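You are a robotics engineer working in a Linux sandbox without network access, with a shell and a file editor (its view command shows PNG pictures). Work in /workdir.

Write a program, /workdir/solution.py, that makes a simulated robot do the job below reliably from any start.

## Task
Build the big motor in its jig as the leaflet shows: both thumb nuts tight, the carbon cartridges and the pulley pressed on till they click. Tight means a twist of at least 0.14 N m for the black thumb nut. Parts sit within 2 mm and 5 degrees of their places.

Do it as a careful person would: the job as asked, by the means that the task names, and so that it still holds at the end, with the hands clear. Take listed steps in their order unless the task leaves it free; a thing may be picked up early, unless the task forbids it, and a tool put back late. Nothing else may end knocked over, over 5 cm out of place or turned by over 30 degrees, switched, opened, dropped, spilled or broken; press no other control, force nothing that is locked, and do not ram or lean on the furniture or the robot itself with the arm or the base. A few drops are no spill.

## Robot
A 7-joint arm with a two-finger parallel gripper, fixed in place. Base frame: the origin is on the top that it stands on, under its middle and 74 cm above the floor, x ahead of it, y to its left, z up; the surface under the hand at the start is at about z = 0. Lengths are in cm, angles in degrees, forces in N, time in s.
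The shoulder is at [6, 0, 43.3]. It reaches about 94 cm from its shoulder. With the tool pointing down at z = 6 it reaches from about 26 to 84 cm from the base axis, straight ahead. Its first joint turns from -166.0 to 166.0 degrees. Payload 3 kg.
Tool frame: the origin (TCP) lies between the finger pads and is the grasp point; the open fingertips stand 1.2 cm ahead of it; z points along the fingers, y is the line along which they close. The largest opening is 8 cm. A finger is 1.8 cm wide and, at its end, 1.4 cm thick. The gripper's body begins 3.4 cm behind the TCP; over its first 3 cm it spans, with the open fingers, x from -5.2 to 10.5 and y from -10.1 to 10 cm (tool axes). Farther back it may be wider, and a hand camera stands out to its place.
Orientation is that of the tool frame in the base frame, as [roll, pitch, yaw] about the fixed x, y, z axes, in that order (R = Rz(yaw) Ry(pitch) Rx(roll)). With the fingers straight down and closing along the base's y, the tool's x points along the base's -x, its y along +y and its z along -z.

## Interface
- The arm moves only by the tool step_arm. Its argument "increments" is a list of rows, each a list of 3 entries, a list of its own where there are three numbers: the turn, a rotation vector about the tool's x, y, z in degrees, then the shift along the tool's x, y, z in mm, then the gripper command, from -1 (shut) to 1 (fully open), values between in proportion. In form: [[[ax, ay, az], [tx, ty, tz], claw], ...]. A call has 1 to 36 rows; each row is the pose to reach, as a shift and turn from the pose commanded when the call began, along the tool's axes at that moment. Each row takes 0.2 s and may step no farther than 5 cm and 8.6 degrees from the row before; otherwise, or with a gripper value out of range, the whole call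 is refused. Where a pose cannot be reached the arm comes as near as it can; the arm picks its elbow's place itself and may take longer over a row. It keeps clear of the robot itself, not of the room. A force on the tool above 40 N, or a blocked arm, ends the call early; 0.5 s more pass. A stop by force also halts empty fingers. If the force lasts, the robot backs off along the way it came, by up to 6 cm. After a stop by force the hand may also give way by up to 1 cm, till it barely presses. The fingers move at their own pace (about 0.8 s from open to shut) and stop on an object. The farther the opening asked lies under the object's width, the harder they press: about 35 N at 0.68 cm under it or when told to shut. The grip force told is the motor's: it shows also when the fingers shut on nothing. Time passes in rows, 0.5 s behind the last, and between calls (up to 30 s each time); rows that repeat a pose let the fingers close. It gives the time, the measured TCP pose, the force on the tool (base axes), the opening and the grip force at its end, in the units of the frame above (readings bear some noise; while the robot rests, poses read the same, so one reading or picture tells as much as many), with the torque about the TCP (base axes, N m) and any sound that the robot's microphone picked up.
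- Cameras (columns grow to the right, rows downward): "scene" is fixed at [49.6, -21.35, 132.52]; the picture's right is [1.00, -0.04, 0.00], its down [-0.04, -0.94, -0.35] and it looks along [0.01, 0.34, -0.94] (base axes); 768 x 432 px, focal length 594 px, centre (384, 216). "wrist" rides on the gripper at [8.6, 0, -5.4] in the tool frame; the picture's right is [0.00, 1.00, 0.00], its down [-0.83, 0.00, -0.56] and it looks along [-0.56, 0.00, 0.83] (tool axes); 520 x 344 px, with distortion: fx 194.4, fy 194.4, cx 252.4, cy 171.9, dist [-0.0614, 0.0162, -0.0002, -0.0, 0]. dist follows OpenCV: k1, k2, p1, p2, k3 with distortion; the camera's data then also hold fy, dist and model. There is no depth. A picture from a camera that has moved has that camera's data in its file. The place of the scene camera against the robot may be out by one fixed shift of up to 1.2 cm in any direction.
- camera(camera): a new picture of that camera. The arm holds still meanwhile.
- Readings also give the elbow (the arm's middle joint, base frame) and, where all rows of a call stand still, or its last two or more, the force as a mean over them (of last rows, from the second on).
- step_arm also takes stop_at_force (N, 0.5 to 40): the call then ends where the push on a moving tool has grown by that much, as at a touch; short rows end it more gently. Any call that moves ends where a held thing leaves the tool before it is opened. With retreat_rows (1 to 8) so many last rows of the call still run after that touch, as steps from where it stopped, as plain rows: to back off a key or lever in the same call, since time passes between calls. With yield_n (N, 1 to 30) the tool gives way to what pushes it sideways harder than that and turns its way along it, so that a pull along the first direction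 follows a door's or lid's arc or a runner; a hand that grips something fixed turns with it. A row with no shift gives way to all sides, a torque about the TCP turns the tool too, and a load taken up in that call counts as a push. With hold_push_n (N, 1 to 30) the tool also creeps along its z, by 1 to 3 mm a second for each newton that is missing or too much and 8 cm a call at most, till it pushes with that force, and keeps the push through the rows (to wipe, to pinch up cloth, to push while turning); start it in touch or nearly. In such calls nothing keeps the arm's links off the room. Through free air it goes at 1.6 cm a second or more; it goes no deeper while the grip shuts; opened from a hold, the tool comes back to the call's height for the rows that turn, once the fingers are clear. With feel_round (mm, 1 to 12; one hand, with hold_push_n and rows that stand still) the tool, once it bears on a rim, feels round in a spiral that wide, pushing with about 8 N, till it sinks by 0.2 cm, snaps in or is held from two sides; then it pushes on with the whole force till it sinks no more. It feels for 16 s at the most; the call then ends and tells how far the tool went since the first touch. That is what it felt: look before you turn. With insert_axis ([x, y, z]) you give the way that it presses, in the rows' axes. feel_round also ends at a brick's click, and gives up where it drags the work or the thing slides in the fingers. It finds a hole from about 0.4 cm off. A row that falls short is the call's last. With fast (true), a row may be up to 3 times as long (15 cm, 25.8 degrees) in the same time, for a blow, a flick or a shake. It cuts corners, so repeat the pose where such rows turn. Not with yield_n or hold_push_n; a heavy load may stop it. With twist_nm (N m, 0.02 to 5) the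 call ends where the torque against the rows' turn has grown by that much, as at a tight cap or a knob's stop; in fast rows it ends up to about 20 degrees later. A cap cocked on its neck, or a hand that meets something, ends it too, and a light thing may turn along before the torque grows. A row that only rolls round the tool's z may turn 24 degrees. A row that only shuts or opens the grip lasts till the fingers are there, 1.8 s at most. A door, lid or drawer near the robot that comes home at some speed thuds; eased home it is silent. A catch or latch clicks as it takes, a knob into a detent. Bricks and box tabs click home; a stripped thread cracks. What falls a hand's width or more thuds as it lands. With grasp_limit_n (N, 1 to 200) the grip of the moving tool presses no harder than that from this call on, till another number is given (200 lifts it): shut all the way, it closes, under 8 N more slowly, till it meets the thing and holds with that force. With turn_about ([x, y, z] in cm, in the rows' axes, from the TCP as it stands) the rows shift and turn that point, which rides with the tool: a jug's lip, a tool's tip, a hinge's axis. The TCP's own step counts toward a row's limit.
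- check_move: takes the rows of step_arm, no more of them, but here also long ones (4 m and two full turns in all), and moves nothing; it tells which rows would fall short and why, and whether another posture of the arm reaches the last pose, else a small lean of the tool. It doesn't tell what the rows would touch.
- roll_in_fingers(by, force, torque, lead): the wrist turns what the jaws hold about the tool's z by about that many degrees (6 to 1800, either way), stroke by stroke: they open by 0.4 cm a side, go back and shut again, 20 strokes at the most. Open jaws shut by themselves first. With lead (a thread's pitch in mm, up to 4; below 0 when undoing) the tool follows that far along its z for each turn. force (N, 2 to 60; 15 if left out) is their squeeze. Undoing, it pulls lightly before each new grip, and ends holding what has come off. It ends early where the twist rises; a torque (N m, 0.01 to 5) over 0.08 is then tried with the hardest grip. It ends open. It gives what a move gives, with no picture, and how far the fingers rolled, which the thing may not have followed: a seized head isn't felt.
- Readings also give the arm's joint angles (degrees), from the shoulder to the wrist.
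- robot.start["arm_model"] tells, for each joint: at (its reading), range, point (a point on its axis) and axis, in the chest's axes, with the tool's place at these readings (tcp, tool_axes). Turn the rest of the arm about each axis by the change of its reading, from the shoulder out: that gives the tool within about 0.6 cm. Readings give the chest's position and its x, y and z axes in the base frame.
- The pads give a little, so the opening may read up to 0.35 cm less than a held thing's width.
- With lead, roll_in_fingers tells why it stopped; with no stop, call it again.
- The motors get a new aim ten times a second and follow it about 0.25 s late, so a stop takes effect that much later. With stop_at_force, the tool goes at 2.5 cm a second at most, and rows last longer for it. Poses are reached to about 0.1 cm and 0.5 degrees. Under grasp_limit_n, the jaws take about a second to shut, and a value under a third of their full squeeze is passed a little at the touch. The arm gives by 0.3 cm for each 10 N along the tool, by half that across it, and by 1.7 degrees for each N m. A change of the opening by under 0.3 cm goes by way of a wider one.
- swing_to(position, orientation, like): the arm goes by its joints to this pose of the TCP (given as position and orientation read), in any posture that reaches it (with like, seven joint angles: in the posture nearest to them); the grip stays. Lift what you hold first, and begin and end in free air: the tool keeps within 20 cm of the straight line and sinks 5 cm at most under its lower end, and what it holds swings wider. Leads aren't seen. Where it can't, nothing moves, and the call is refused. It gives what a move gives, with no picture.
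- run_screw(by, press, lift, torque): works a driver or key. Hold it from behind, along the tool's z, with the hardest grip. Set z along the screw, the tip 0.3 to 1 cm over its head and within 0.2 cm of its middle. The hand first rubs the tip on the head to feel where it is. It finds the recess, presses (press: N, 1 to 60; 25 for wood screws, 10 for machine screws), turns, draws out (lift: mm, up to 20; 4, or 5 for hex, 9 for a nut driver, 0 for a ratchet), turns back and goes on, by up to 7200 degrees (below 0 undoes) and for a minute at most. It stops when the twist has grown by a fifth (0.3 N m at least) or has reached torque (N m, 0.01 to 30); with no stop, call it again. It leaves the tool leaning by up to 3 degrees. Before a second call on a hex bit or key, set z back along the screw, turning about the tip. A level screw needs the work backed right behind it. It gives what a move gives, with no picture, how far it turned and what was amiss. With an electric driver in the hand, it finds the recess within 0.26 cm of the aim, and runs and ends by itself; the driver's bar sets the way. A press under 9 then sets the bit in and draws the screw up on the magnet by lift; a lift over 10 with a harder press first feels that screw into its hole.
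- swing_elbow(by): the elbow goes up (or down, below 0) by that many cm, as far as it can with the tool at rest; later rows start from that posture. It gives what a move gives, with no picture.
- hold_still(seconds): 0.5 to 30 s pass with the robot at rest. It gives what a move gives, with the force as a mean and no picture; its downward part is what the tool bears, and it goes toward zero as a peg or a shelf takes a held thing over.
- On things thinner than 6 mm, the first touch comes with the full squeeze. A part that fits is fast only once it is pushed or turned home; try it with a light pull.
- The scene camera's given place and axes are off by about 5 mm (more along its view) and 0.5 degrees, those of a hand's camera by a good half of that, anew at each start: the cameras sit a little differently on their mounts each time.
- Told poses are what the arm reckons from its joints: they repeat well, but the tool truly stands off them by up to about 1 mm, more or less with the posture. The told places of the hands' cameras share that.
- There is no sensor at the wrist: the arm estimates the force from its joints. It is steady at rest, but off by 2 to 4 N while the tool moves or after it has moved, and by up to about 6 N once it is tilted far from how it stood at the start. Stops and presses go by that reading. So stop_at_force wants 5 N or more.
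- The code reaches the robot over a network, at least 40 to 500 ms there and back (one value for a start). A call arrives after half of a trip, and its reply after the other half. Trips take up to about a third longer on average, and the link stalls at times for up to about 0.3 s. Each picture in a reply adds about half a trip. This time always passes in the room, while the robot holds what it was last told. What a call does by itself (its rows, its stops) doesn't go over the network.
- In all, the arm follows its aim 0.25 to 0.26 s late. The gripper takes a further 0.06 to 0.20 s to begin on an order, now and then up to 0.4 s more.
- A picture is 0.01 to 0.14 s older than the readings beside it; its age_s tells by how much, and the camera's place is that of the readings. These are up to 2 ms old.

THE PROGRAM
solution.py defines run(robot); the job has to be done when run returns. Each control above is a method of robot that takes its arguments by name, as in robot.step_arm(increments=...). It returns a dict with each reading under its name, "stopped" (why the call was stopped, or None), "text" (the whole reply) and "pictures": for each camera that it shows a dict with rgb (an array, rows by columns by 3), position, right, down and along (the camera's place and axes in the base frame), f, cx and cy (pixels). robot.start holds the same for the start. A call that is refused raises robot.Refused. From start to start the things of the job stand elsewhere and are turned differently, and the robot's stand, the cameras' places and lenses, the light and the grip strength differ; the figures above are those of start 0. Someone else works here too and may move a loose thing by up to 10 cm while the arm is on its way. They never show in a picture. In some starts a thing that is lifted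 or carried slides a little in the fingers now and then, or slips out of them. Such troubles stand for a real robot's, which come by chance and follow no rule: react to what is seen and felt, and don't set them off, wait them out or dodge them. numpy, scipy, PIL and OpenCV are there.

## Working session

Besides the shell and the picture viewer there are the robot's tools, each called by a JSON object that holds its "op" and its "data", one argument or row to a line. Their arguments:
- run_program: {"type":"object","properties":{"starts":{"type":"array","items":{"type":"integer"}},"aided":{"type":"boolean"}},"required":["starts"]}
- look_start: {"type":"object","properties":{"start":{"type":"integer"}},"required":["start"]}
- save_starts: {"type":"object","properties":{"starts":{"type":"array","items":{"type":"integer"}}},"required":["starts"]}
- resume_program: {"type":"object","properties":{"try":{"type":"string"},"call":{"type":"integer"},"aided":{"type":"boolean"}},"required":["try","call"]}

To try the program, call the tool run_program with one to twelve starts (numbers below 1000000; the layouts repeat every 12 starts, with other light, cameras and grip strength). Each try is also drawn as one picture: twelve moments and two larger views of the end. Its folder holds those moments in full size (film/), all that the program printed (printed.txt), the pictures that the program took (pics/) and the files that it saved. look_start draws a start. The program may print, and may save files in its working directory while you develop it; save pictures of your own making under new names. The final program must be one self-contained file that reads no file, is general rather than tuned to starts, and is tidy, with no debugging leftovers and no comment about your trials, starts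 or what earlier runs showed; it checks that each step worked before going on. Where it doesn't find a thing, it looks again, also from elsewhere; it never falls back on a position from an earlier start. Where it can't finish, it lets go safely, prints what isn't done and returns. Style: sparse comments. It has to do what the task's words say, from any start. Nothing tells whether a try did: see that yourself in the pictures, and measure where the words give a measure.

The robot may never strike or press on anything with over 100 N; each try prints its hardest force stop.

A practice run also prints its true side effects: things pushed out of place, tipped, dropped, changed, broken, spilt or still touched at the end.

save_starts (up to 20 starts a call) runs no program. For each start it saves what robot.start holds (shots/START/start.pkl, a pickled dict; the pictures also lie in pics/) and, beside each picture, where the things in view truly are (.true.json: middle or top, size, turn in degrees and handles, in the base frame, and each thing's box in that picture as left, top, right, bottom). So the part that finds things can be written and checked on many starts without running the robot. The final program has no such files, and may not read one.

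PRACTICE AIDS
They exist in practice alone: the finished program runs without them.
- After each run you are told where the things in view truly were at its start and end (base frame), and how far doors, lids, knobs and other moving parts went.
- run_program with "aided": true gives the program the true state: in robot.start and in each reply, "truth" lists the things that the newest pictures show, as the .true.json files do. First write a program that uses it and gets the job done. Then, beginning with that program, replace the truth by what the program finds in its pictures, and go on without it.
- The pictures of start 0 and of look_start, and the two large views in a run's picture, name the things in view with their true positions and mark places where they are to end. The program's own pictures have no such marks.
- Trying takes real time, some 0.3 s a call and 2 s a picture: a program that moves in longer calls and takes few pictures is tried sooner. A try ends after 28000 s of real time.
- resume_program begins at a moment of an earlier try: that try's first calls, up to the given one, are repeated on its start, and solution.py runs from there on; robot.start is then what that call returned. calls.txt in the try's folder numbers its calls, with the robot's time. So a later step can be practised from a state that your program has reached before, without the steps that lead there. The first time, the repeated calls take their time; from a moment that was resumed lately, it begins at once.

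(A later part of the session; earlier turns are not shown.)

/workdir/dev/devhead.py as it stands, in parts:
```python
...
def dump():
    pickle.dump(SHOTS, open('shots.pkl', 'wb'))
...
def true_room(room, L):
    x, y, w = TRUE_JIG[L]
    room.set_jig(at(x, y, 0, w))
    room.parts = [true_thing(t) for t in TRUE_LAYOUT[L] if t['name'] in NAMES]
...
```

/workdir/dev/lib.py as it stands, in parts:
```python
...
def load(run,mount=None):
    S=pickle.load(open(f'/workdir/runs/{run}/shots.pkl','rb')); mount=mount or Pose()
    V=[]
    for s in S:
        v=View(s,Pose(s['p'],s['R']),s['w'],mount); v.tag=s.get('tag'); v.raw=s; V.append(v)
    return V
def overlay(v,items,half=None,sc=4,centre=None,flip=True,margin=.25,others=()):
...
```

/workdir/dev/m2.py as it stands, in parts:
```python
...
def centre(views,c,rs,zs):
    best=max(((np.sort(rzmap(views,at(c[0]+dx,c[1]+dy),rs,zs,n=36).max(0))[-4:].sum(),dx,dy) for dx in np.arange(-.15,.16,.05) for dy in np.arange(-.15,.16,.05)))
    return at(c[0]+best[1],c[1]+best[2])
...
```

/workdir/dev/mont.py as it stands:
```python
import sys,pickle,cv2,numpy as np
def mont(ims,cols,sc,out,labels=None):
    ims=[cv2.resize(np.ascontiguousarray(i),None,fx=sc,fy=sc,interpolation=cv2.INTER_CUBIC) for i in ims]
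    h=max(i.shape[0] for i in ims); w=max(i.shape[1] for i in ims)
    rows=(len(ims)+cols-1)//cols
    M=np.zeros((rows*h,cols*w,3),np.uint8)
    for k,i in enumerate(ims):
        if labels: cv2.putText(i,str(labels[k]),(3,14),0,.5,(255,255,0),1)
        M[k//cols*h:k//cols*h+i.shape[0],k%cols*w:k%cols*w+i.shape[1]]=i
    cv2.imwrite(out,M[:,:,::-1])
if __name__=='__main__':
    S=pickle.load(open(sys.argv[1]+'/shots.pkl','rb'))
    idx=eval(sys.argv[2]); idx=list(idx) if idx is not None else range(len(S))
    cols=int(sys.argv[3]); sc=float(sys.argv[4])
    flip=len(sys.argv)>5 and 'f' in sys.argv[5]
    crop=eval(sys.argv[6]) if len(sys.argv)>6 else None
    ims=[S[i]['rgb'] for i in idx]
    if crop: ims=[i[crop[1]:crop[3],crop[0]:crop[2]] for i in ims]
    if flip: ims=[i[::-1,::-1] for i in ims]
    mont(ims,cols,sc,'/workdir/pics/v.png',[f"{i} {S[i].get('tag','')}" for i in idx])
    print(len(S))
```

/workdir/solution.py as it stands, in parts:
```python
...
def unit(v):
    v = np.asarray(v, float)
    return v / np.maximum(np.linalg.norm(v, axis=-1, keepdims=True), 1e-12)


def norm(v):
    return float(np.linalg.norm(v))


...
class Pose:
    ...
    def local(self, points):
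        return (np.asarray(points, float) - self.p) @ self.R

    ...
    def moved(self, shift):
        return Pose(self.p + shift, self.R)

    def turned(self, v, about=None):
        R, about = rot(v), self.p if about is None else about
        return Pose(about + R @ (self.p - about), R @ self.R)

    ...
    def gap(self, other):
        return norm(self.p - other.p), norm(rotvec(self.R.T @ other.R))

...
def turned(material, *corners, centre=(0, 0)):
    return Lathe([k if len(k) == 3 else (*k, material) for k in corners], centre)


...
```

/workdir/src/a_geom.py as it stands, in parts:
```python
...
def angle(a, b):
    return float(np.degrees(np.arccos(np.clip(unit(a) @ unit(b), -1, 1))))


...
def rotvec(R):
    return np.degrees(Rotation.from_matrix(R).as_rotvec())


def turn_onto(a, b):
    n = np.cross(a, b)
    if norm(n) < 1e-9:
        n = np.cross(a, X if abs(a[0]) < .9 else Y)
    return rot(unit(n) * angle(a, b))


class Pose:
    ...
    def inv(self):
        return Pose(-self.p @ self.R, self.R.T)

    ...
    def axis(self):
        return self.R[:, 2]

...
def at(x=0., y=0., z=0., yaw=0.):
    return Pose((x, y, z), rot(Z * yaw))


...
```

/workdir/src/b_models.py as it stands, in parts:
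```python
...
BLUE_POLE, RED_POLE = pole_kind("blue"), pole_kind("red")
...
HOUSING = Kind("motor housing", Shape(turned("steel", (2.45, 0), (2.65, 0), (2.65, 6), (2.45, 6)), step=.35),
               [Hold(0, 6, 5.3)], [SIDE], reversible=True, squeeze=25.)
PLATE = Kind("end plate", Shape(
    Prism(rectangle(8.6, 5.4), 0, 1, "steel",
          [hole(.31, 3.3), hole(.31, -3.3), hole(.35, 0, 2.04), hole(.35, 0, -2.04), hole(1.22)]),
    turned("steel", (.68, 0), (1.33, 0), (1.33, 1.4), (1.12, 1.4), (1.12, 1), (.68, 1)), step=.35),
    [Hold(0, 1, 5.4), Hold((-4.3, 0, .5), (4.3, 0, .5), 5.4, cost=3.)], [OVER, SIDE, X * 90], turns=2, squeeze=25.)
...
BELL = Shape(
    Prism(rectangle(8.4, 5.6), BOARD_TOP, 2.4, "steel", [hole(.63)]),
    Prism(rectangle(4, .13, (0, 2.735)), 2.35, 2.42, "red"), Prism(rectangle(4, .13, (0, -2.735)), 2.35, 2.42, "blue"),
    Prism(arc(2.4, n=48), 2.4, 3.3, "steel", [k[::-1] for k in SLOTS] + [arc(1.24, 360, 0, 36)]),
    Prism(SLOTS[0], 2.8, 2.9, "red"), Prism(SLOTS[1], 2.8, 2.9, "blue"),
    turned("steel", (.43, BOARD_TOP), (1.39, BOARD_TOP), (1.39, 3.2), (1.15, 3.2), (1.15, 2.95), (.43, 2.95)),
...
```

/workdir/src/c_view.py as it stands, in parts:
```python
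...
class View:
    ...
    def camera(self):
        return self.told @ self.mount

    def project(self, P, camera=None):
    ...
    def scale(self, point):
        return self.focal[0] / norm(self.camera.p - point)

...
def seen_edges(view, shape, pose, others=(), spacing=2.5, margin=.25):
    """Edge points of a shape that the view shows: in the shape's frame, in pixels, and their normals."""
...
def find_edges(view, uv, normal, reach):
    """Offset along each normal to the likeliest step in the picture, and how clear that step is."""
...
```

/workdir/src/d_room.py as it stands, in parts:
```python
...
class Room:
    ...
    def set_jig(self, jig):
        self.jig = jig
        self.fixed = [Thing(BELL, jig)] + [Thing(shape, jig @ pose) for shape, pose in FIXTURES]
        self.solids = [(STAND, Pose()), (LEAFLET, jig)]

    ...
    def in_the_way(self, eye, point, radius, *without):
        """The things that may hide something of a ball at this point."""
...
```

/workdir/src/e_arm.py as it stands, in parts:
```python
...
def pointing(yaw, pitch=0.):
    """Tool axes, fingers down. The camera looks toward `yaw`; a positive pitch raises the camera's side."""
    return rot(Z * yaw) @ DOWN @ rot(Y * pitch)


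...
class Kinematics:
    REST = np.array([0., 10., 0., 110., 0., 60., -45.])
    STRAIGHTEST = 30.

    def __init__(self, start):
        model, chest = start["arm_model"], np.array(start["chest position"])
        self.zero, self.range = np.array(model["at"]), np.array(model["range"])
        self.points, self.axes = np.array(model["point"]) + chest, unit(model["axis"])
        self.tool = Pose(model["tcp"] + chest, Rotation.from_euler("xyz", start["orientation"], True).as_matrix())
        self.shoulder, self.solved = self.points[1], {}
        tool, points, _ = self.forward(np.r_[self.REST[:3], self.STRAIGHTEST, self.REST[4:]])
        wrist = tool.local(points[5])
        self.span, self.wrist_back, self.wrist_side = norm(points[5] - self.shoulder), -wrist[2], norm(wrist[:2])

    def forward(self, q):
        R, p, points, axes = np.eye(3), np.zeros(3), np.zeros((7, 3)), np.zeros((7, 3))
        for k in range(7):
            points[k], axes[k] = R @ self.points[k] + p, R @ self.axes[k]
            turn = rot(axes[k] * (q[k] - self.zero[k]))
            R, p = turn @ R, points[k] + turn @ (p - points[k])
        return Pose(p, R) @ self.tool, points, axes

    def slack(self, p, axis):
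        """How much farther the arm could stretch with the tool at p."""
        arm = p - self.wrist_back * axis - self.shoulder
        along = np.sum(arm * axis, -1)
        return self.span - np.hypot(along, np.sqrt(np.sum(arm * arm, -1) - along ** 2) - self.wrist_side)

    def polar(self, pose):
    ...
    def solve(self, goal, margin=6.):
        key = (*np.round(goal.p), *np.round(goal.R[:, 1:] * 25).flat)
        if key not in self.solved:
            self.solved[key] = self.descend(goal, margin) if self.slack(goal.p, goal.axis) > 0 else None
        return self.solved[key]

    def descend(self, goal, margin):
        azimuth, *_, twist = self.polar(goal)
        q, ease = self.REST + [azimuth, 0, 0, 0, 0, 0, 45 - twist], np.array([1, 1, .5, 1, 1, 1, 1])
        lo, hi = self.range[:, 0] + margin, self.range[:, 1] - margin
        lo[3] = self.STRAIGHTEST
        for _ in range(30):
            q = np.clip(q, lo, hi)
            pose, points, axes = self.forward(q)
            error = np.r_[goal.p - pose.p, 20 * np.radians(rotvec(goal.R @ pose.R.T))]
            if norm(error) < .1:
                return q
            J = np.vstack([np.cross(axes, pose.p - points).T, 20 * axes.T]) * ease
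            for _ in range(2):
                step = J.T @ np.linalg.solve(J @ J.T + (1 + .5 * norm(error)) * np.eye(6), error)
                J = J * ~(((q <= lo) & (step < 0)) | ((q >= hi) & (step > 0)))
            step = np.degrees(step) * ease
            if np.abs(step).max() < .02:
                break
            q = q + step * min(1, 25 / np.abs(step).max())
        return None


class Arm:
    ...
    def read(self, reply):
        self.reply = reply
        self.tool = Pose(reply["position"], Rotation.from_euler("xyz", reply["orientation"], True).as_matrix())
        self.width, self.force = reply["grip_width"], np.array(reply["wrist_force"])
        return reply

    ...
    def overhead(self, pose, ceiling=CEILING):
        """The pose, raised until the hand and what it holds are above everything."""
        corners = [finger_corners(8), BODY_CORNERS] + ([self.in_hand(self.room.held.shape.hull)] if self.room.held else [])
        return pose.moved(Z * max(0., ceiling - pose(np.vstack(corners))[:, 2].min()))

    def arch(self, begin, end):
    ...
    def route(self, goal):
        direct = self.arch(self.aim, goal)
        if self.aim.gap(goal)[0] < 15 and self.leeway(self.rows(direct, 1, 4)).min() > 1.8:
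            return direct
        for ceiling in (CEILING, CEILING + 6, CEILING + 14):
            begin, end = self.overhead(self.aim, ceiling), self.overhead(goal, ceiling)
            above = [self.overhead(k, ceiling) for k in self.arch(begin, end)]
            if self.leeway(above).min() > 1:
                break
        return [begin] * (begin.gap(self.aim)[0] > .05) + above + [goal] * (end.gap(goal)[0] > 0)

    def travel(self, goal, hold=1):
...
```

View /workdir/pics/v.png

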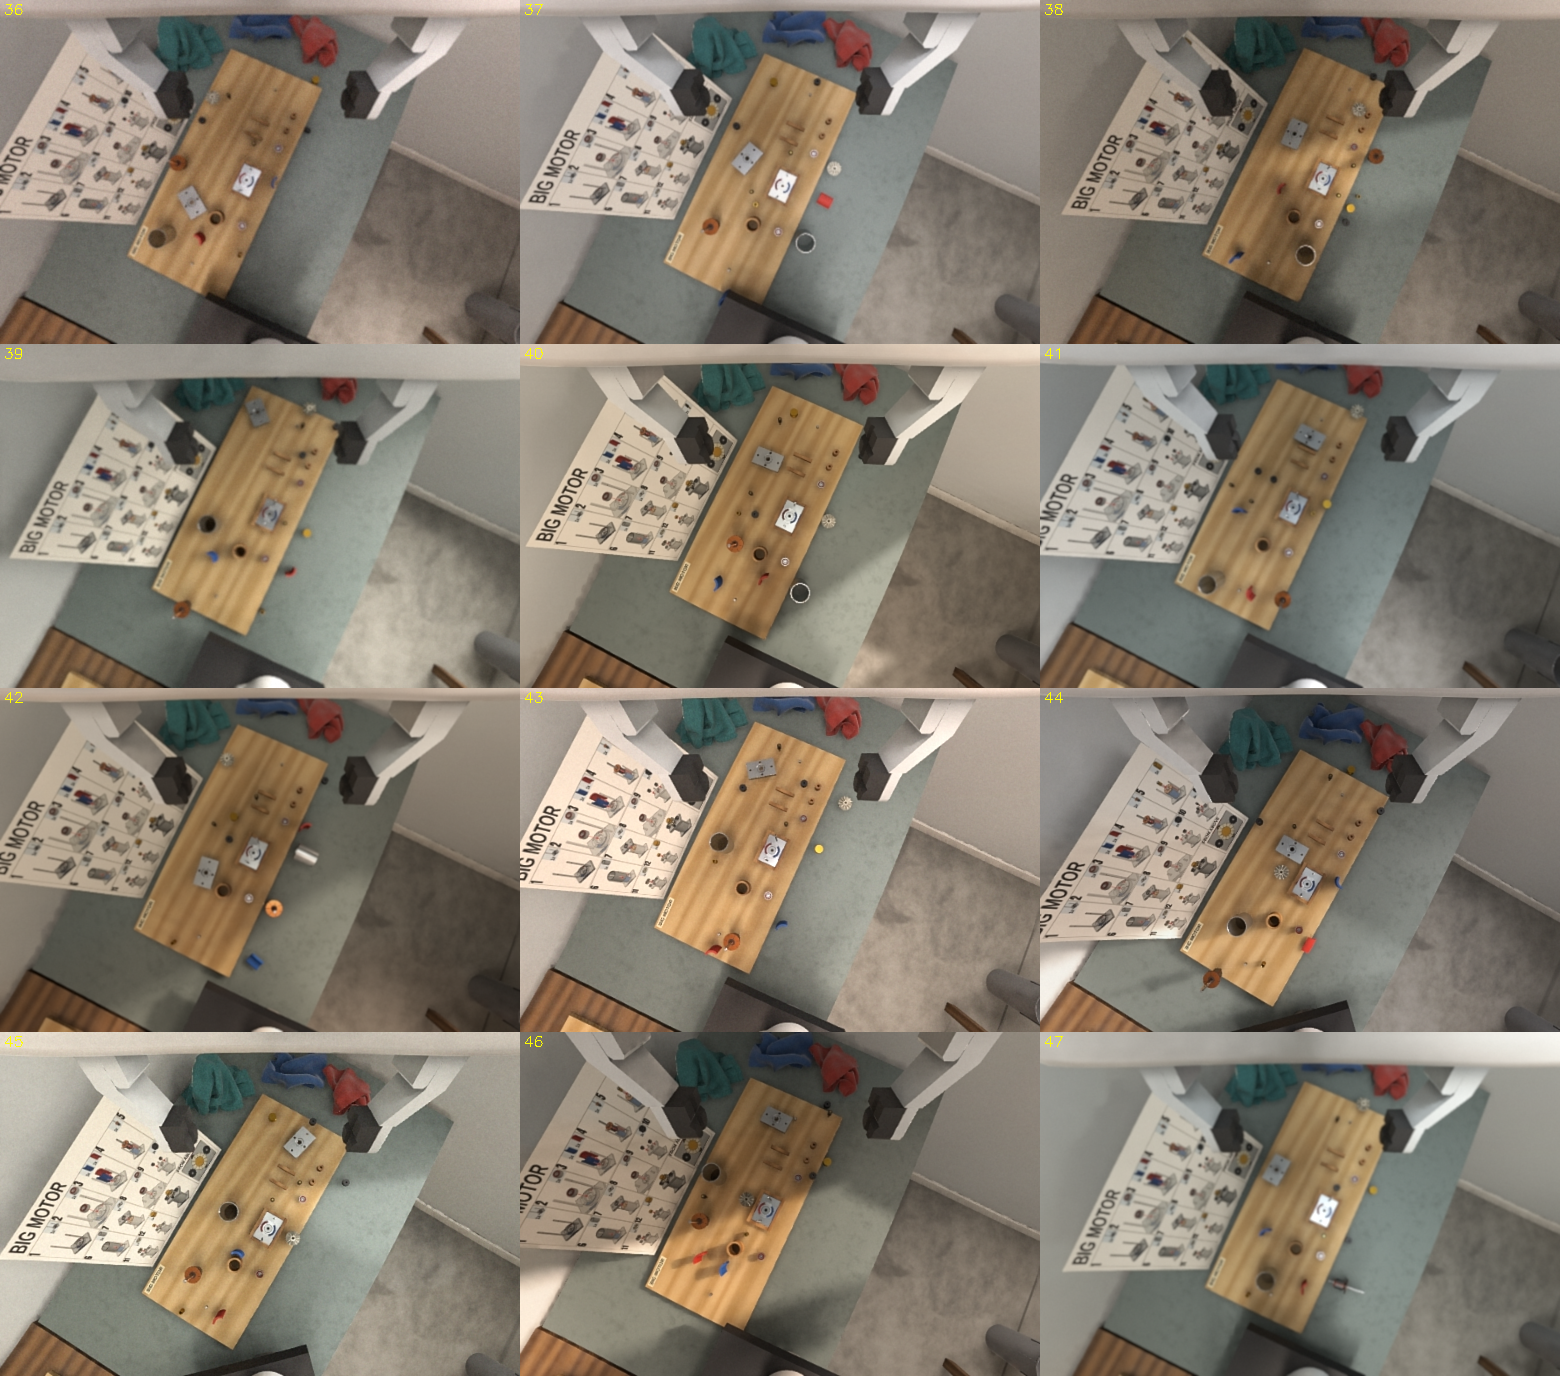

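```bash
cd /workdir && ls -l --time-style=full-iso solution.py runs/009_start*/shots.pkl runs/009_start36/film.png | awk '{print $7,$9}' | cut -c1-8,19-; python3 - <<'E'
s=open('/workdir/src/e_arm.py').read()
s=s.replace("    STRAIGHTEST = 30.\n","    ELBOW = (30., 170.)\n")
s=s.replace('''        tool, points, _ = self.forward(np.r_[self.REST[:3], self.STRAIGHTEST, self.REST[4:]])
        wrist = tool.local(points[5])
        self.span, self.wrist_back, self.wrist_side = norm(points[5] - self.shoulder), -wrist[2], norm(wrist[:2])
''','''        self.longest, self.shortest = (norm(self.forward(np.r_[self.REST[:3], k, self.REST[4:]])[1][5] - self.shoulder)
                                       for k in self.ELBOW)
        wrist = self.tool.local(self.points[5])
        self.wrist_back, self.wrist_side = -wrist[2], norm(wrist[:2])
''')
s=s.replace('''        """How much farther the arm could stretch with the tool at p."""''','''        """How much farther the arm could stretch or fold with the tool at p."""''')
s=s.replace('''        return self.span - np.hypot(along, np.sqrt(np.sum(arm * arm, -1) - along ** 2) - self.wrist_side)
''','''        span = np.hypot(along, np.sqrt(np.sum(arm * arm, -1) - along ** 2) - self.wrist_side)
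        return np.minimum(self.longest - span, span - self.shortest)

    def eased(self, pose):
        """The pose, leant just enough that the arm has slack."""
        side = unit(np.cross(Z, pose.p - self.shoulder)) * (1 if norm(pose.p - self.shoulder) < 60 else -1)
        leant = (pose.turned(side * k) for k in range(0, 50, 2))
        return next((k for k in leant if self.slack(k.p, k.axis) > 0), pose)
''')
s=s.replace("        lo[3] = self.STRAIGHTEST\n","        lo[3], hi[3] = self.ELBOW\n")
s=s.replace('''        return pose.moved(Z * max(0., ceiling - pose(np.vstack(corners))[:, 2].min()))
''','''        raised = pose
        for _ in range(2):
            rise = max(0., ceiling - raised(np.vstack(corners))[:, 2].min())
            raised = self.kinematics.eased(Pose(raised.p + Z * rise, pose.R))
        return raised

    def shaft(self, low, high):
        """The way straight up between two poses, without them."""
        shares = np.arange(2, high.p[2] - low.p[2] - 1, 2) / max(high.p[2] - low.p[2], 1)
        path = [self.kinematics.eased(Pose(low.p + k * (high.p - low.p), low.R)) for k in shares]
        return path if low.gap(high)[1] > .1 else []
''')
s=s.replace('''        direct = self.arch(self.aim, goal)
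''','''        direct = [self.kinematics.eased(k) for k in self.arch(self.aim, goal)]
''')
s=s.replace('''        return [begin] * (begin.gap(self.aim)[0] > .05) + above + [goal] * (end.gap(goal)[0] > 0)
''','''        return (self.shaft(self.aim, begin) + [begin] * (begin.gap(self.aim)[0] > .05) + above
                + self.shaft(goal, end)[::-1] + [goal] * (end.gap(goal)[0] > 0))
''')
open('/workdir/src/e_arm.py','w').write(s)
E
cd dev; python3 -c "
from lib import *
st=pickle.load(open('../shots/0/start.pkl','rb')); K=Kinematics(st); print(K.longest,K.shortest)
for p in (0,10,20,30):
  out=[]
  for z in (2,4,6,8,10,14,18,22,26,32):
    for r in range(50,5,-1):
        g=Pose([6+r,0,z],pointing(0,p))
        if K.slack(g.p,g.axis)<0 or K.descend(g,6) is None: break
    out.append(r+1)
  print('pitch',p,out)
"; cd ..
```

```text
00:00:00 runs/009_start36/film.png
16:37:36 runs/009_start36/shots.pkl
16:39:27 runs/009_start37/shots.pkl
16:37:32 runs/009_start38/shots.pkl
16:37:38 runs/009_start39/shots.pkl
16:37:13 runs/009_start40/shots.pkl
16:37:38 runs/009_start41/shots.pkl
16:37:35 runs/009_start42/shots.pkl
16:37:01 runs/009_start43/shots.pkl
16:37:47 runs/009_start44/shots.pkl
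16:37:04 runs/009_start45/shots.pkl
16:36:54 runs/009_start46/shots.pkl
16:37:50 runs/009_start47/shots.pkl
16:32:50 solution.py
71.90289330761362 23.534086542770225
pitch 0 [27, 25, 26, 28, 29, 31, 32, 33, 33, 31]
pitch 10 [19, 21, 23, 25, 26, 28, 29, 29, 29, 27]
pitch 20 [16, 18, 20, 21, 23, 24, 25, 25, 25, 22]
pitch 30 [12, 14, 16, 17, 19, 20, 21, 21, 21, 19]
```

```bash
cd /workdir && python3 - <<'E'
import pickle,sys,numpy as np,cv2
sys.path.insert(0,'dev')
from mont import mont
ims=[];lab=[]
for s,idx in ((47,(2,3,5)),(46,(4,7,8)),(37,(2,9,3))):
    S=pickle.load(open(f'runs/009_start{s}/shots.pkl','rb'))
    for i in idx: ims.append(S[i]['rgb'][::-1,::-1]); lab.append(f'{s} {i}')
mont(ims,3,1,'pics/v.png',lab)
E
```

```text
(no output)
```

View /workdir/pics/v.png

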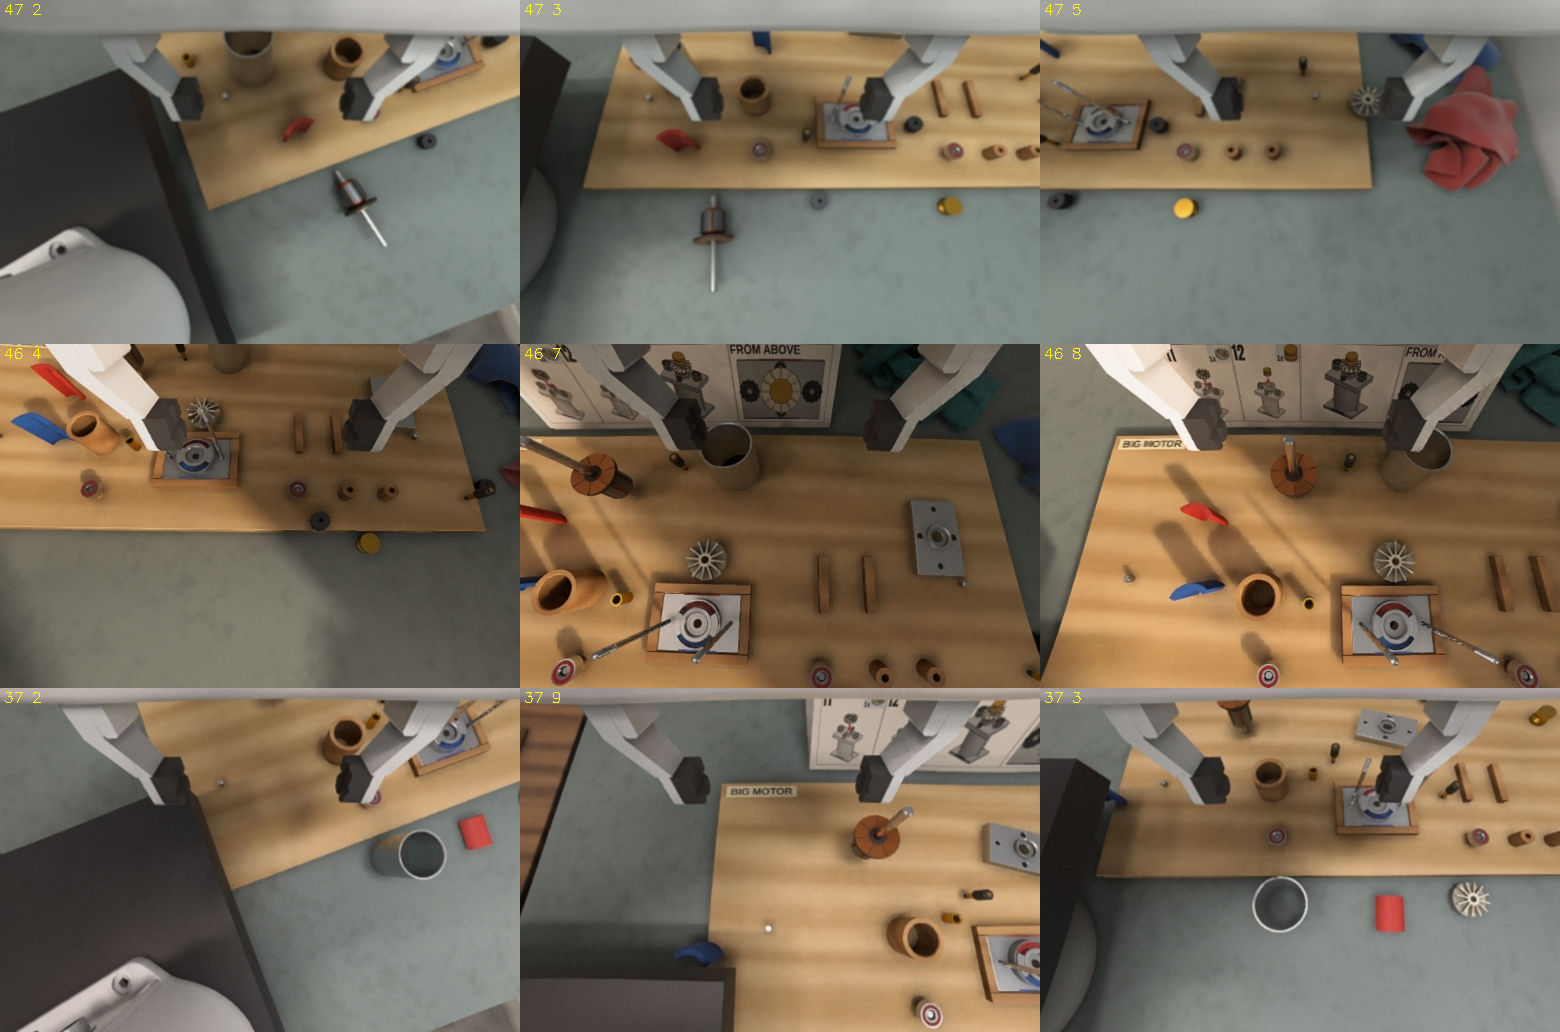

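```bash
cd /workdir && cat >> src/c_view.py <<'E'


def nudged(pose, x, pivot, axes=np.eye(3)):
    """The pose after a shift x[:3] and a turn x[3:] about its point `pivot`, both in the given axes."""
    return pose.turned(axes @ x[3:], pose(pivot)).moved(axes @ x[:3])


def leverage(view, W, normal, centre, axes=np.eye(3)):
    """Pixels that each edge point moves across its edge, per cm of shift and per degree of turn about the centre."""
    uv = view.project(W)
    push = np.column_stack([np.sum((view.project(W + .01 * k) - uv) * normal, 1) / .01 for k in np.eye(3)])
    return np.hstack([push @ axes, np.radians(np.cross(W - centre, push) @ axes)])


class Tracing:
    """The edges of a shape in one view, followed while its pose is corrected."""

    def __init__(self, view, shape, pose, others=(), margin=.25):
        self.view = view
        self.points, _, self.normal = seen_edges(view, shape, pose, others, margin=margin)

    def match(self, pose, reach):
        uv = self.view.project(pose(self.points))
        offset, self.clearness = find_edges(self.view, uv, self.normal, reach)
        self.found = uv + offset[:, None] * self.normal

    def misses(self, pose):
        return np.sum((self.found - self.view.project(pose(self.points))) * self.normal, 1)

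    def weights(self, misses, reach):
        return self.clearness / (1 + (misses / max(.45, reach / 3)) ** 2) ** 2


def refine(shape, pose, views, spread, axes=np.eye(3), others=lambda view: (), reaches=(3, 2, 1.5, 1.5), prior=None,
           margin=.25):
    """Fit the shape's edges to the views. `spread` is how far the pose may be off the prior, in cm and degrees."""
    prior, stiffness, traced = prior or pose, np.diag(1 / np.square(spread)), None
    for reach in reaches:
        if traced is None or traced.gap(pose)[0] > .15 or traced.gap(pose)[1] > 3:
            traced, tracings = pose, [Tracing(k, shape, pose, others(k), margin) for k in views]
        for k in tracings:
            k.match(pose, reach)
        J = np.vstack([leverage(k.view, pose(k.points), k.normal, pose(shape.middle), axes) for k in tracings])
        for _ in range(3):
            misses = [k.misses(pose) for k in tracings]
            weights = np.concatenate([k.weights(m, reach) for k, m in zip(tracings, misses)])
            off = np.r_[(pose(shape.middle) - prior(shape.middle)) @ axes, rotvec(pose.R @ prior.R.T) @ axes]
            x = np.linalg.solve(J.T @ (J * weights[:, None]) + stiffness,
                                J.T @ (weights * np.concatenate(misses)) - stiffness @ off)
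            pose = nudged(pose, x, shape.middle, axes)
    return pose


def calibrate(views, jig, mount, others):
    """Find the jig and the camera's true seat on the hand together. `mount` is corrected in place."""
    stiffness = np.diag(1 / np.square([3, 3, .05, .05, .05, 5, .3, .3, .3, .5, .5, .5]))
    for reach in (7, 5, 4, 3, 2, 1.5, 1.5):
        tracings = [Tracing(k, BELL, jig, others(k)) for k in views]
        for k in tracings:
            k.match(jig, reach)
        J = np.vstack([np.hstack([leverage(k.view, jig(k.points), k.normal, jig.p),
                                  -leverage(k.view, jig(k.points), k.normal, k.camera.p, k.told.R)]) for k in tracings])
        for _ in range(4):
            misses = [k.misses(jig) for k in tracings]
            weights = np.concatenate([k.weights(m, reach) for k, m in zip(tracings, misses)])
            off = np.r_[0, 0, jig.p[2], rotvec(turn_onto(Z, jig.axis))[:2], 0, mount.p, rotvec(mount.R)]
            x = np.linalg.solve(J.T @ (J * weights[:, None]) + stiffness,
                                J.T @ (weights * np.concatenate(misses)) - stiffness @ off)
            jig, moved = nudged(jig, x[:6], Z * 0), nudged(mount, x[6:], Z * 0)
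            mount.p, mount.R = moved.p, moved.R
    misses = np.concatenate(misses)
    return at(*jig.p, jig.yaw), float(np.mean(np.abs(misses) < .7))
E
cd dev; cat > v1.py <<'E'
from lib import *
import time
out={}
for s in range(36,48):
    mount=Pose(); V=load(f'009_start{s}',mount); room=Room(); true_room(room,s%12); J=room.jig
    lens=V[0].tool.inv()@V[0].told
    B=[v for v in V if v.tag=='bell']; t0=time.time()
    oth=lambda v: room.in_the_way(v.camera.p,J(BELL.middle),6,room.fixed[0])
    jig,q=calibrate(B,J.moved([.15,-.1,0]).turned(Z*1),mount,oth)
    print(s,'lens',lens.p.round(1),rotvec(lens.R).round(0),'jig',(jig.p-J.p).round(2),round(jig.yaw-J.yaw,2),'mount',mount.p.round(2),rotvec(mount.R).round(2),round(q,2),round(time.time()-t0,1))
    out[s]=(mount.p,mount.R,jig.p,jig.R)
pickle.dump(out,open('cal.pkl','wb'))
E
python3 v1.py
```

```text
Traceback (most recent call last):
  File "/workdir/dev/v1.py", line 9, in <module>
    jig,q=calibrate(B,J.moved([.15,-.1,0]).turned(Z*1),mount,oth)
          ~~~~~~~~~^^^^^^^^^^^^^^^^^^^^^^^^^^^^^^^^^^^^^^^^^^^^^^
  File "/workdir/src/c_view.py", line 145, in calibrate
    -leverage(k.view, jig(k.points), k.normal, k.camera.p, k.told.R)]) for k in tracings])
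                                               ^^^^^^^^
AttributeError: 'Tracing' object has no attribute 'camera'
```

```bash
cd /workdir && python3 - <<'E'
s=open('src/c_view.py').read()
s=s.replace('''        J = np.vstack([np.hstack([leverage(k.view, jig(k.points), k.normal, jig.p),
                                  -leverage(k.view, jig(k.points), k.normal, k.camera.p, k.told.R)]) for k in tracings])
''','''        J = np.vstack([np.hstack([leverage(v, jig(k.points), k.normal, jig.p),
                                  -leverage(v, jig(k.points), k.normal, v.camera.p, v.told.R)])
                       for v, k in zip(views, tracings)])
''')
open('src/c_view.py','w').write(s)
E
cd dev; python3 v1.py
```

```text
36 lens [ 8.6 -0.1 -5.4] [-27. -27.  87.] jig [-0.03 -0.2  -0.06] 0.1 mount [-0.02  0.16  0.09] [-0.15  0.03 -0.06] 0.64 1.8
37 lens [ 8.6 -0.1 -5.4] [-27. -27.  87.] jig [ 0.02 -0.11  0.  ] 0.29 mount [-0.28  0.15 -0.11] [0.55 0.17 0.1 ] 0.66 1.8
38 lens [ 8.7  0.1 -5.4] [-27. -27.  87.] jig [-0.03  0.15  0.01] 0.32 mount [ 0.05  0.01 -0.34] [ 0.1  -0.25 -0.2 ] 0.66 1.9
39 lens [ 8.5  0.1 -5.3] [-27. -27.  87.] jig [ 0.12  0.02 -0.03] 0.24 mount [-0.11  0.06 -0.94] [ 0.23  0.17 -0.25] 0.61 1.9
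40 lens [ 8.7 -0.  -5.4] [-27. -27.  87.] jig [-0.13 -0.02  0.01] -0.12 mount [-0.12  0.34 -0.06] [ 0.32  0.22 -0.11] 0.66 1.9
41 lens [ 8.8  0.1 -5.3] [-27. -27.  87.] jig [-0.16  0.09  0.01] 0.31 mount [ 0.23  0.04 -0.48] [ 0.32 -0.32 -0.61] 0.62 1.9
42 lens [ 8.6 -0.1 -5.4] [-27. -27.  87.] jig [-0.02 -0.14 -0.03] 0.47 mount [-0.17  0.07  0.1 ] [-0.09  0.19 -0.35] 0.66 2.0
43 lens [ 8.6 -0.1 -5.4] [-27. -27.  87.] jig [-0.02  0.   -0.04] 0.83 mount [ 0.04  0.1  -0.16] [ 0.81 -1.1  -0.67] 0.59 1.9
44 lens [ 8.6  0.1 -5.4] [-27. -27.  87.] jig [ 0.05  0.19 -0.03] 0.26 mount [ 0.32 -0.01  0.17] [-0.1  -0.34  0.04] 0.7 2.0
45 lens [ 8.7 -0.  -5.3] [-27. -27.  87.] jig [-0.1   0.07 -0.04] -0.5 mount [ 0.2   0.22 -0.08] [ 0.06 -0.16  0.23] 0.69 1.9
46 lens [ 8.5 -0.1 -5.5] [-27. -27.  87.] jig [ 0.03 -0.08 -0.02] -0.14 mount [-0.14 -0.01  0.65] [ 0.62 -0.08 -0.17] 0.66 2.1
47 lens [ 8.5  0.1 -5.4] [-27. -27.  87.] jig [ 0.13 -0.01  0.01] -0.07 mount [ 0.29  0.08 -0.82] [ 0.03 -0.21  0.17] 0.61 1.8
```

```bash
cd /workdir/dev; sed -i 's/\[3, 3, .05, .05, .05, 5, .3, .3, .3, .5, .5, .5\]/[3, 3, .05, .05, .05, 5, .3, .3, .6, .5, .5, .5]/' ../src/c_view.py; cat > v2.py <<'E'
from lib import *
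cal=pickle.load(open('cal.pkl','rb')); ims=[]
for s in (43,36,47):
    c=cal[s]; mount=Pose(*c[:2]); jig=Pose(*c[2:]); V=load(f'009_start{s}',mount); room=Room(); true_room(room,s%12); J=room.jig
    B=[v for v in V if v.tag=='bell']
    oth=lambda v: room.in_the_way(v.camera.p,J(BELL.middle),6,room.fixed[0])
    for it in range(3):
        jig,q=calibrate(B,jig,mount,oth); print(s,'jig',(jig.p-J.p).round(2),round(jig.yaw-J.yaw,2),'mount',mount.p.round(2),rotvec(mount.R).round(2),round(q,2))
    for v in B:
        p=refine(BELL,jig,[v],[1,1,1,1e-3,1e-3,3],others=oth); print('    ',(p.p-jig.p).round(2),round(p.yaw-jig.yaw,2))
    if s!=36: ims+=[overlay(v,[(BELL,jig)],half=85,sc=3,centre=v.project(jig([0,0,4.5]))) for v in B[:3]]
mont(ims,3,1,'/workdir/pics/v.png')
E
python3 v2.py
```

```text
43 jig [-0.06 -0.01 -0.03] 0.18 mount [-0.26 -0.03 -0.12] [ 0.47 -0.2   0.25] 0.68
43 jig [-0.06 -0.01 -0.03] 0.17 mount [-0.26 -0.03 -0.12] [ 0.46 -0.2   0.26] 0.68
43 jig [-0.06 -0.01 -0.03] 0.18 mount [-0.26 -0.03 -0.12] [ 0.46 -0.2   0.25] 0.68
     [ 0.03 -0.01 -0.01] -0.3
     [-0.02  0.   -0.02] 0.18
     [ 0.02  0.02 -0.07] 0.04
     [ 0.05  0.03 -0.06] -0.24
     [0.   0.01 0.01] 0.0
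     [-0.02 -0.    0.  ] 0.02
36 jig [-0.02 -0.2  -0.06] -0.06 mount [-0.03  0.2   0.06] [-0.02  0.04  0.03] 0.64
36 jig [-0.03 -0.2  -0.06] -0.07 mount [-0.03  0.2   0.06] [-0.02  0.04  0.05] 0.64
36 jig [-0.03 -0.2  -0.06] -0.07 mount [-0.03  0.2   0.07] [-0.02  0.04  0.05] 0.64
     [ 0.01 -0.02  0.11] 0.05
     [ 0.    0.02 -0.02] 0.35
     [-0.01  0.02 -0.06] 0.03
     [ 0.05  0.02 -0.13] -0.16
     [-0.02 -0.02 -0.07] -0.09
     [ 0.01  0.02 -0.01] 0.07
47 jig [ 0.13 -0.01  0.01] -0.09 mount [ 0.3   0.08 -0.83] [ 0.04 -0.22  0.18] 0.61
47 jig [ 0.13 -0.01  0.01] -0.09 mount [ 0.3   0.08 -0.83] [ 0.03 -0.22  0.18] 0.61
47 jig [ 0.13 -0.01  0.01] -0.1 mount [ 0.3   0.08 -0.83] [ 0.03 -0.23  0.19] 0.61
     [ 0.06 -0.01  0.05] -0.05
     [-0.01 -0.03  0.07] 0.26
     [-0.01  0.02 -0.08] 0.09
     [ 0.07  0.03 -0.1 ] -0.08
     [-0.   -0.02 -0.03] -0.03
     [-0.01  0.01  0.01] 0.38
```

View /workdir/pics/v.png

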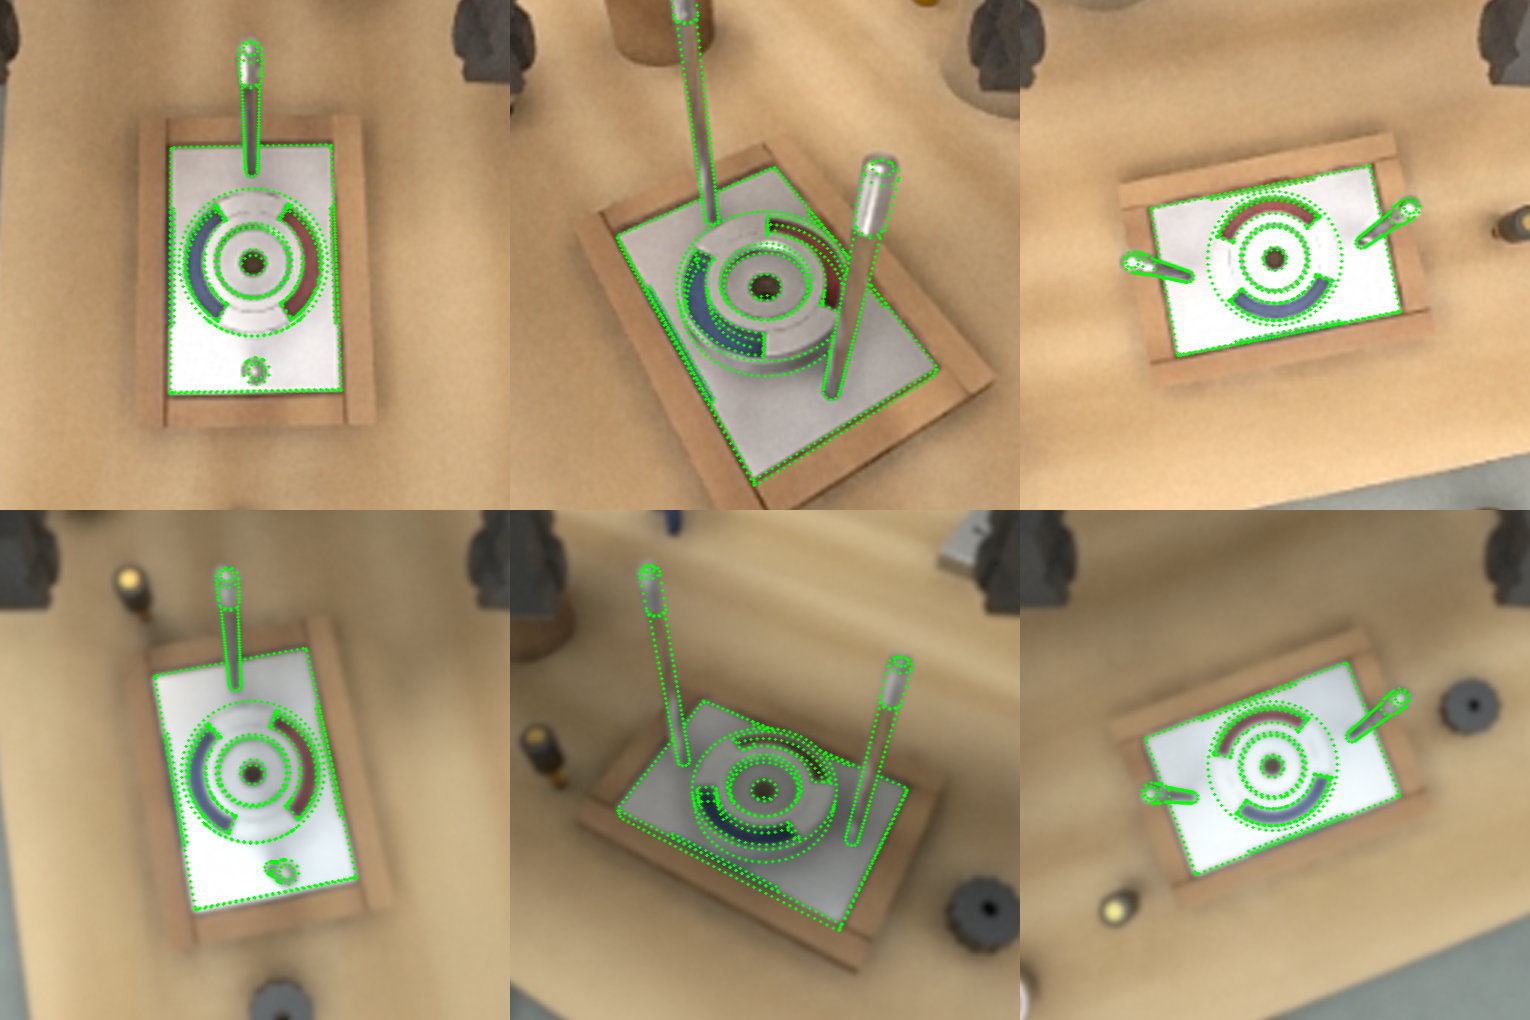

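```bash
cd /workdir/dev; sed -i 's/for reach in (7, 5, 4, 3, 2, 1.5, 1.5):/for reach in (8, 7, 6, 5, 4, 4, 3, 3, 2, 2, 1.5, 1.5):/' ../src/c_view.py; python3 v1.py | cut -c1-3,48-; cat >> lib.py <<'E'
def dataset(s):
    c=pickle.load(open('/workdir/dev/cal.pkl','rb'))[s]; mount=Pose(*c[:2]); jig=Pose(*c[2:]); V=load(f'009_start{s}',mount)
    room=Room(); true_room(room,s%12); d=jig.p-room.jig.p; room.set_jig(jig)
    for t in room.parts: t.pose=t.pose.moved(d)
    return V,room
def close_views(V,t):
    return [v for v in V if v.tag==t.kind.name and angle(v.camera.axis,t.middle-v.camera.p)<8]
E
cat > v3.py <<'E'
from lib import *
ims=[];lab=[]
s=int(sys.argv[1]); V,room=dataset(s)
for t in room.parts:
    if t.kind.name in lab and t.pose.axis[2]>.9: continue
    W=close_views(V,t); oth=lambda v: room.in_the_way(v.camera.p,t.middle,t.shape.radius,t)
    p=refine(t.shape,t.pose,W,[.5,.5,.3,.3,.3,3],others=oth,reaches=(4,3,2,1.5,1.5))
    print(t.kind.name,(p(t.shape.middle)-t.middle).round(2),rotvec(p.R@t.pose.R.T).round(1))
    if t.kind in (BLUE_POLE,HOUSING,PLATE): continue
    for v in W:
        h=int(t.shape.radius*v.scale(t.middle)*1.15+3); ims.append(overlay(v,[(t.shape,p)],half=h,sc=170/h)); lab.append(t.kind.name)
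mont(ims,4,1,'/workdir/pics/v.png')
E
python3 v3.py 43
```

```text
36 -0.03 -0.2  -0.06] -0.05 mount [-0.03  0.2   0.07] [-0.02  0.03  0.03] 0.64 4.1
37  0.02 -0.11  0.  ] 0.19 mount [-0.28  0.13 -0.11] [0.49 0.18 0.18] 0.66 3.6
38 -0.03  0.15  0.01] 0.35 mount [ 0.05  0.01 -0.35] [ 0.1  -0.25 -0.22] 0.65 3.5
39  0.12  0.02 -0.03] 0.21 mount [-0.11  0.07 -0.96] [ 0.24  0.17 -0.22] 0.61 3.2
40 -0.13 -0.02  0.01] -0.13 mount [-0.11  0.34 -0.07] [ 0.34  0.21 -0.1 ] 0.66 3.3
41 -0.16  0.09  0.01] 0.28 mount [ 0.23  0.02 -0.48] [ 0.27 -0.32 -0.59] 0.62 3.5
42 -0.02 -0.14 -0.03] 0.47 mount [-0.17  0.07  0.1 ] [-0.08  0.2  -0.34] 0.66 3.7
43 -0.06 -0.01 -0.03] 0.18 mount [-0.26 -0.03 -0.11] [ 0.46 -0.2   0.25] 0.68 3.5
44  0.05  0.19 -0.03] 0.26 mount [ 0.32 -0.01  0.18] [-0.11 -0.34  0.05] 0.7 3.2
45 -0.1   0.07 -0.04] -0.43 mount [ 0.2   0.24 -0.08] [ 0.13 -0.17  0.19] 0.69 3.2
46  0.03 -0.07 -0.05] -0.31 mount [-0.13 -0.17  0.73] [ 0.17 -0.1  -0.03] 0.66 3.6
47  0.13 -0.01  0.01] -0.09 mount [ 0.3   0.08 -0.83] [ 0.02 -0.22  0.18] 0.61 3.4
red pole piece [-0.02 -0.1   0.04] [ 0.  -0.1  0.7]
blue pole piece [ 0.   -0.01 -0.  ] [ 0.   0.  -1.7]
ball bearing [ 0.01 -0.    0.03] [ 0. -0. -0.]
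armature [-0.01 -0.05  0.07] [-0.1 -0.   0. ]
motor housing [-0.02  0.03 -0.04] [ 0.3 -0.1 -0.1]
brass spacer [-0.05  0.01  0.07] [ 0.  0. -0.]
end plate [-0.04  0.03  0.03] [ 0.1 -0.2  0.4]
impeller [ 0.05  0.06 -0.01] [ 0.  0. -0.]
thumb nut [-0.02  0.01  0.19] [-0.  0. -0.]
carbon cartridge [ 0.01  0.04 -0.03] [ 0. -0. -0.]
pulley [-0.01  0.03  0.14] [-0.  0. -0.]
```

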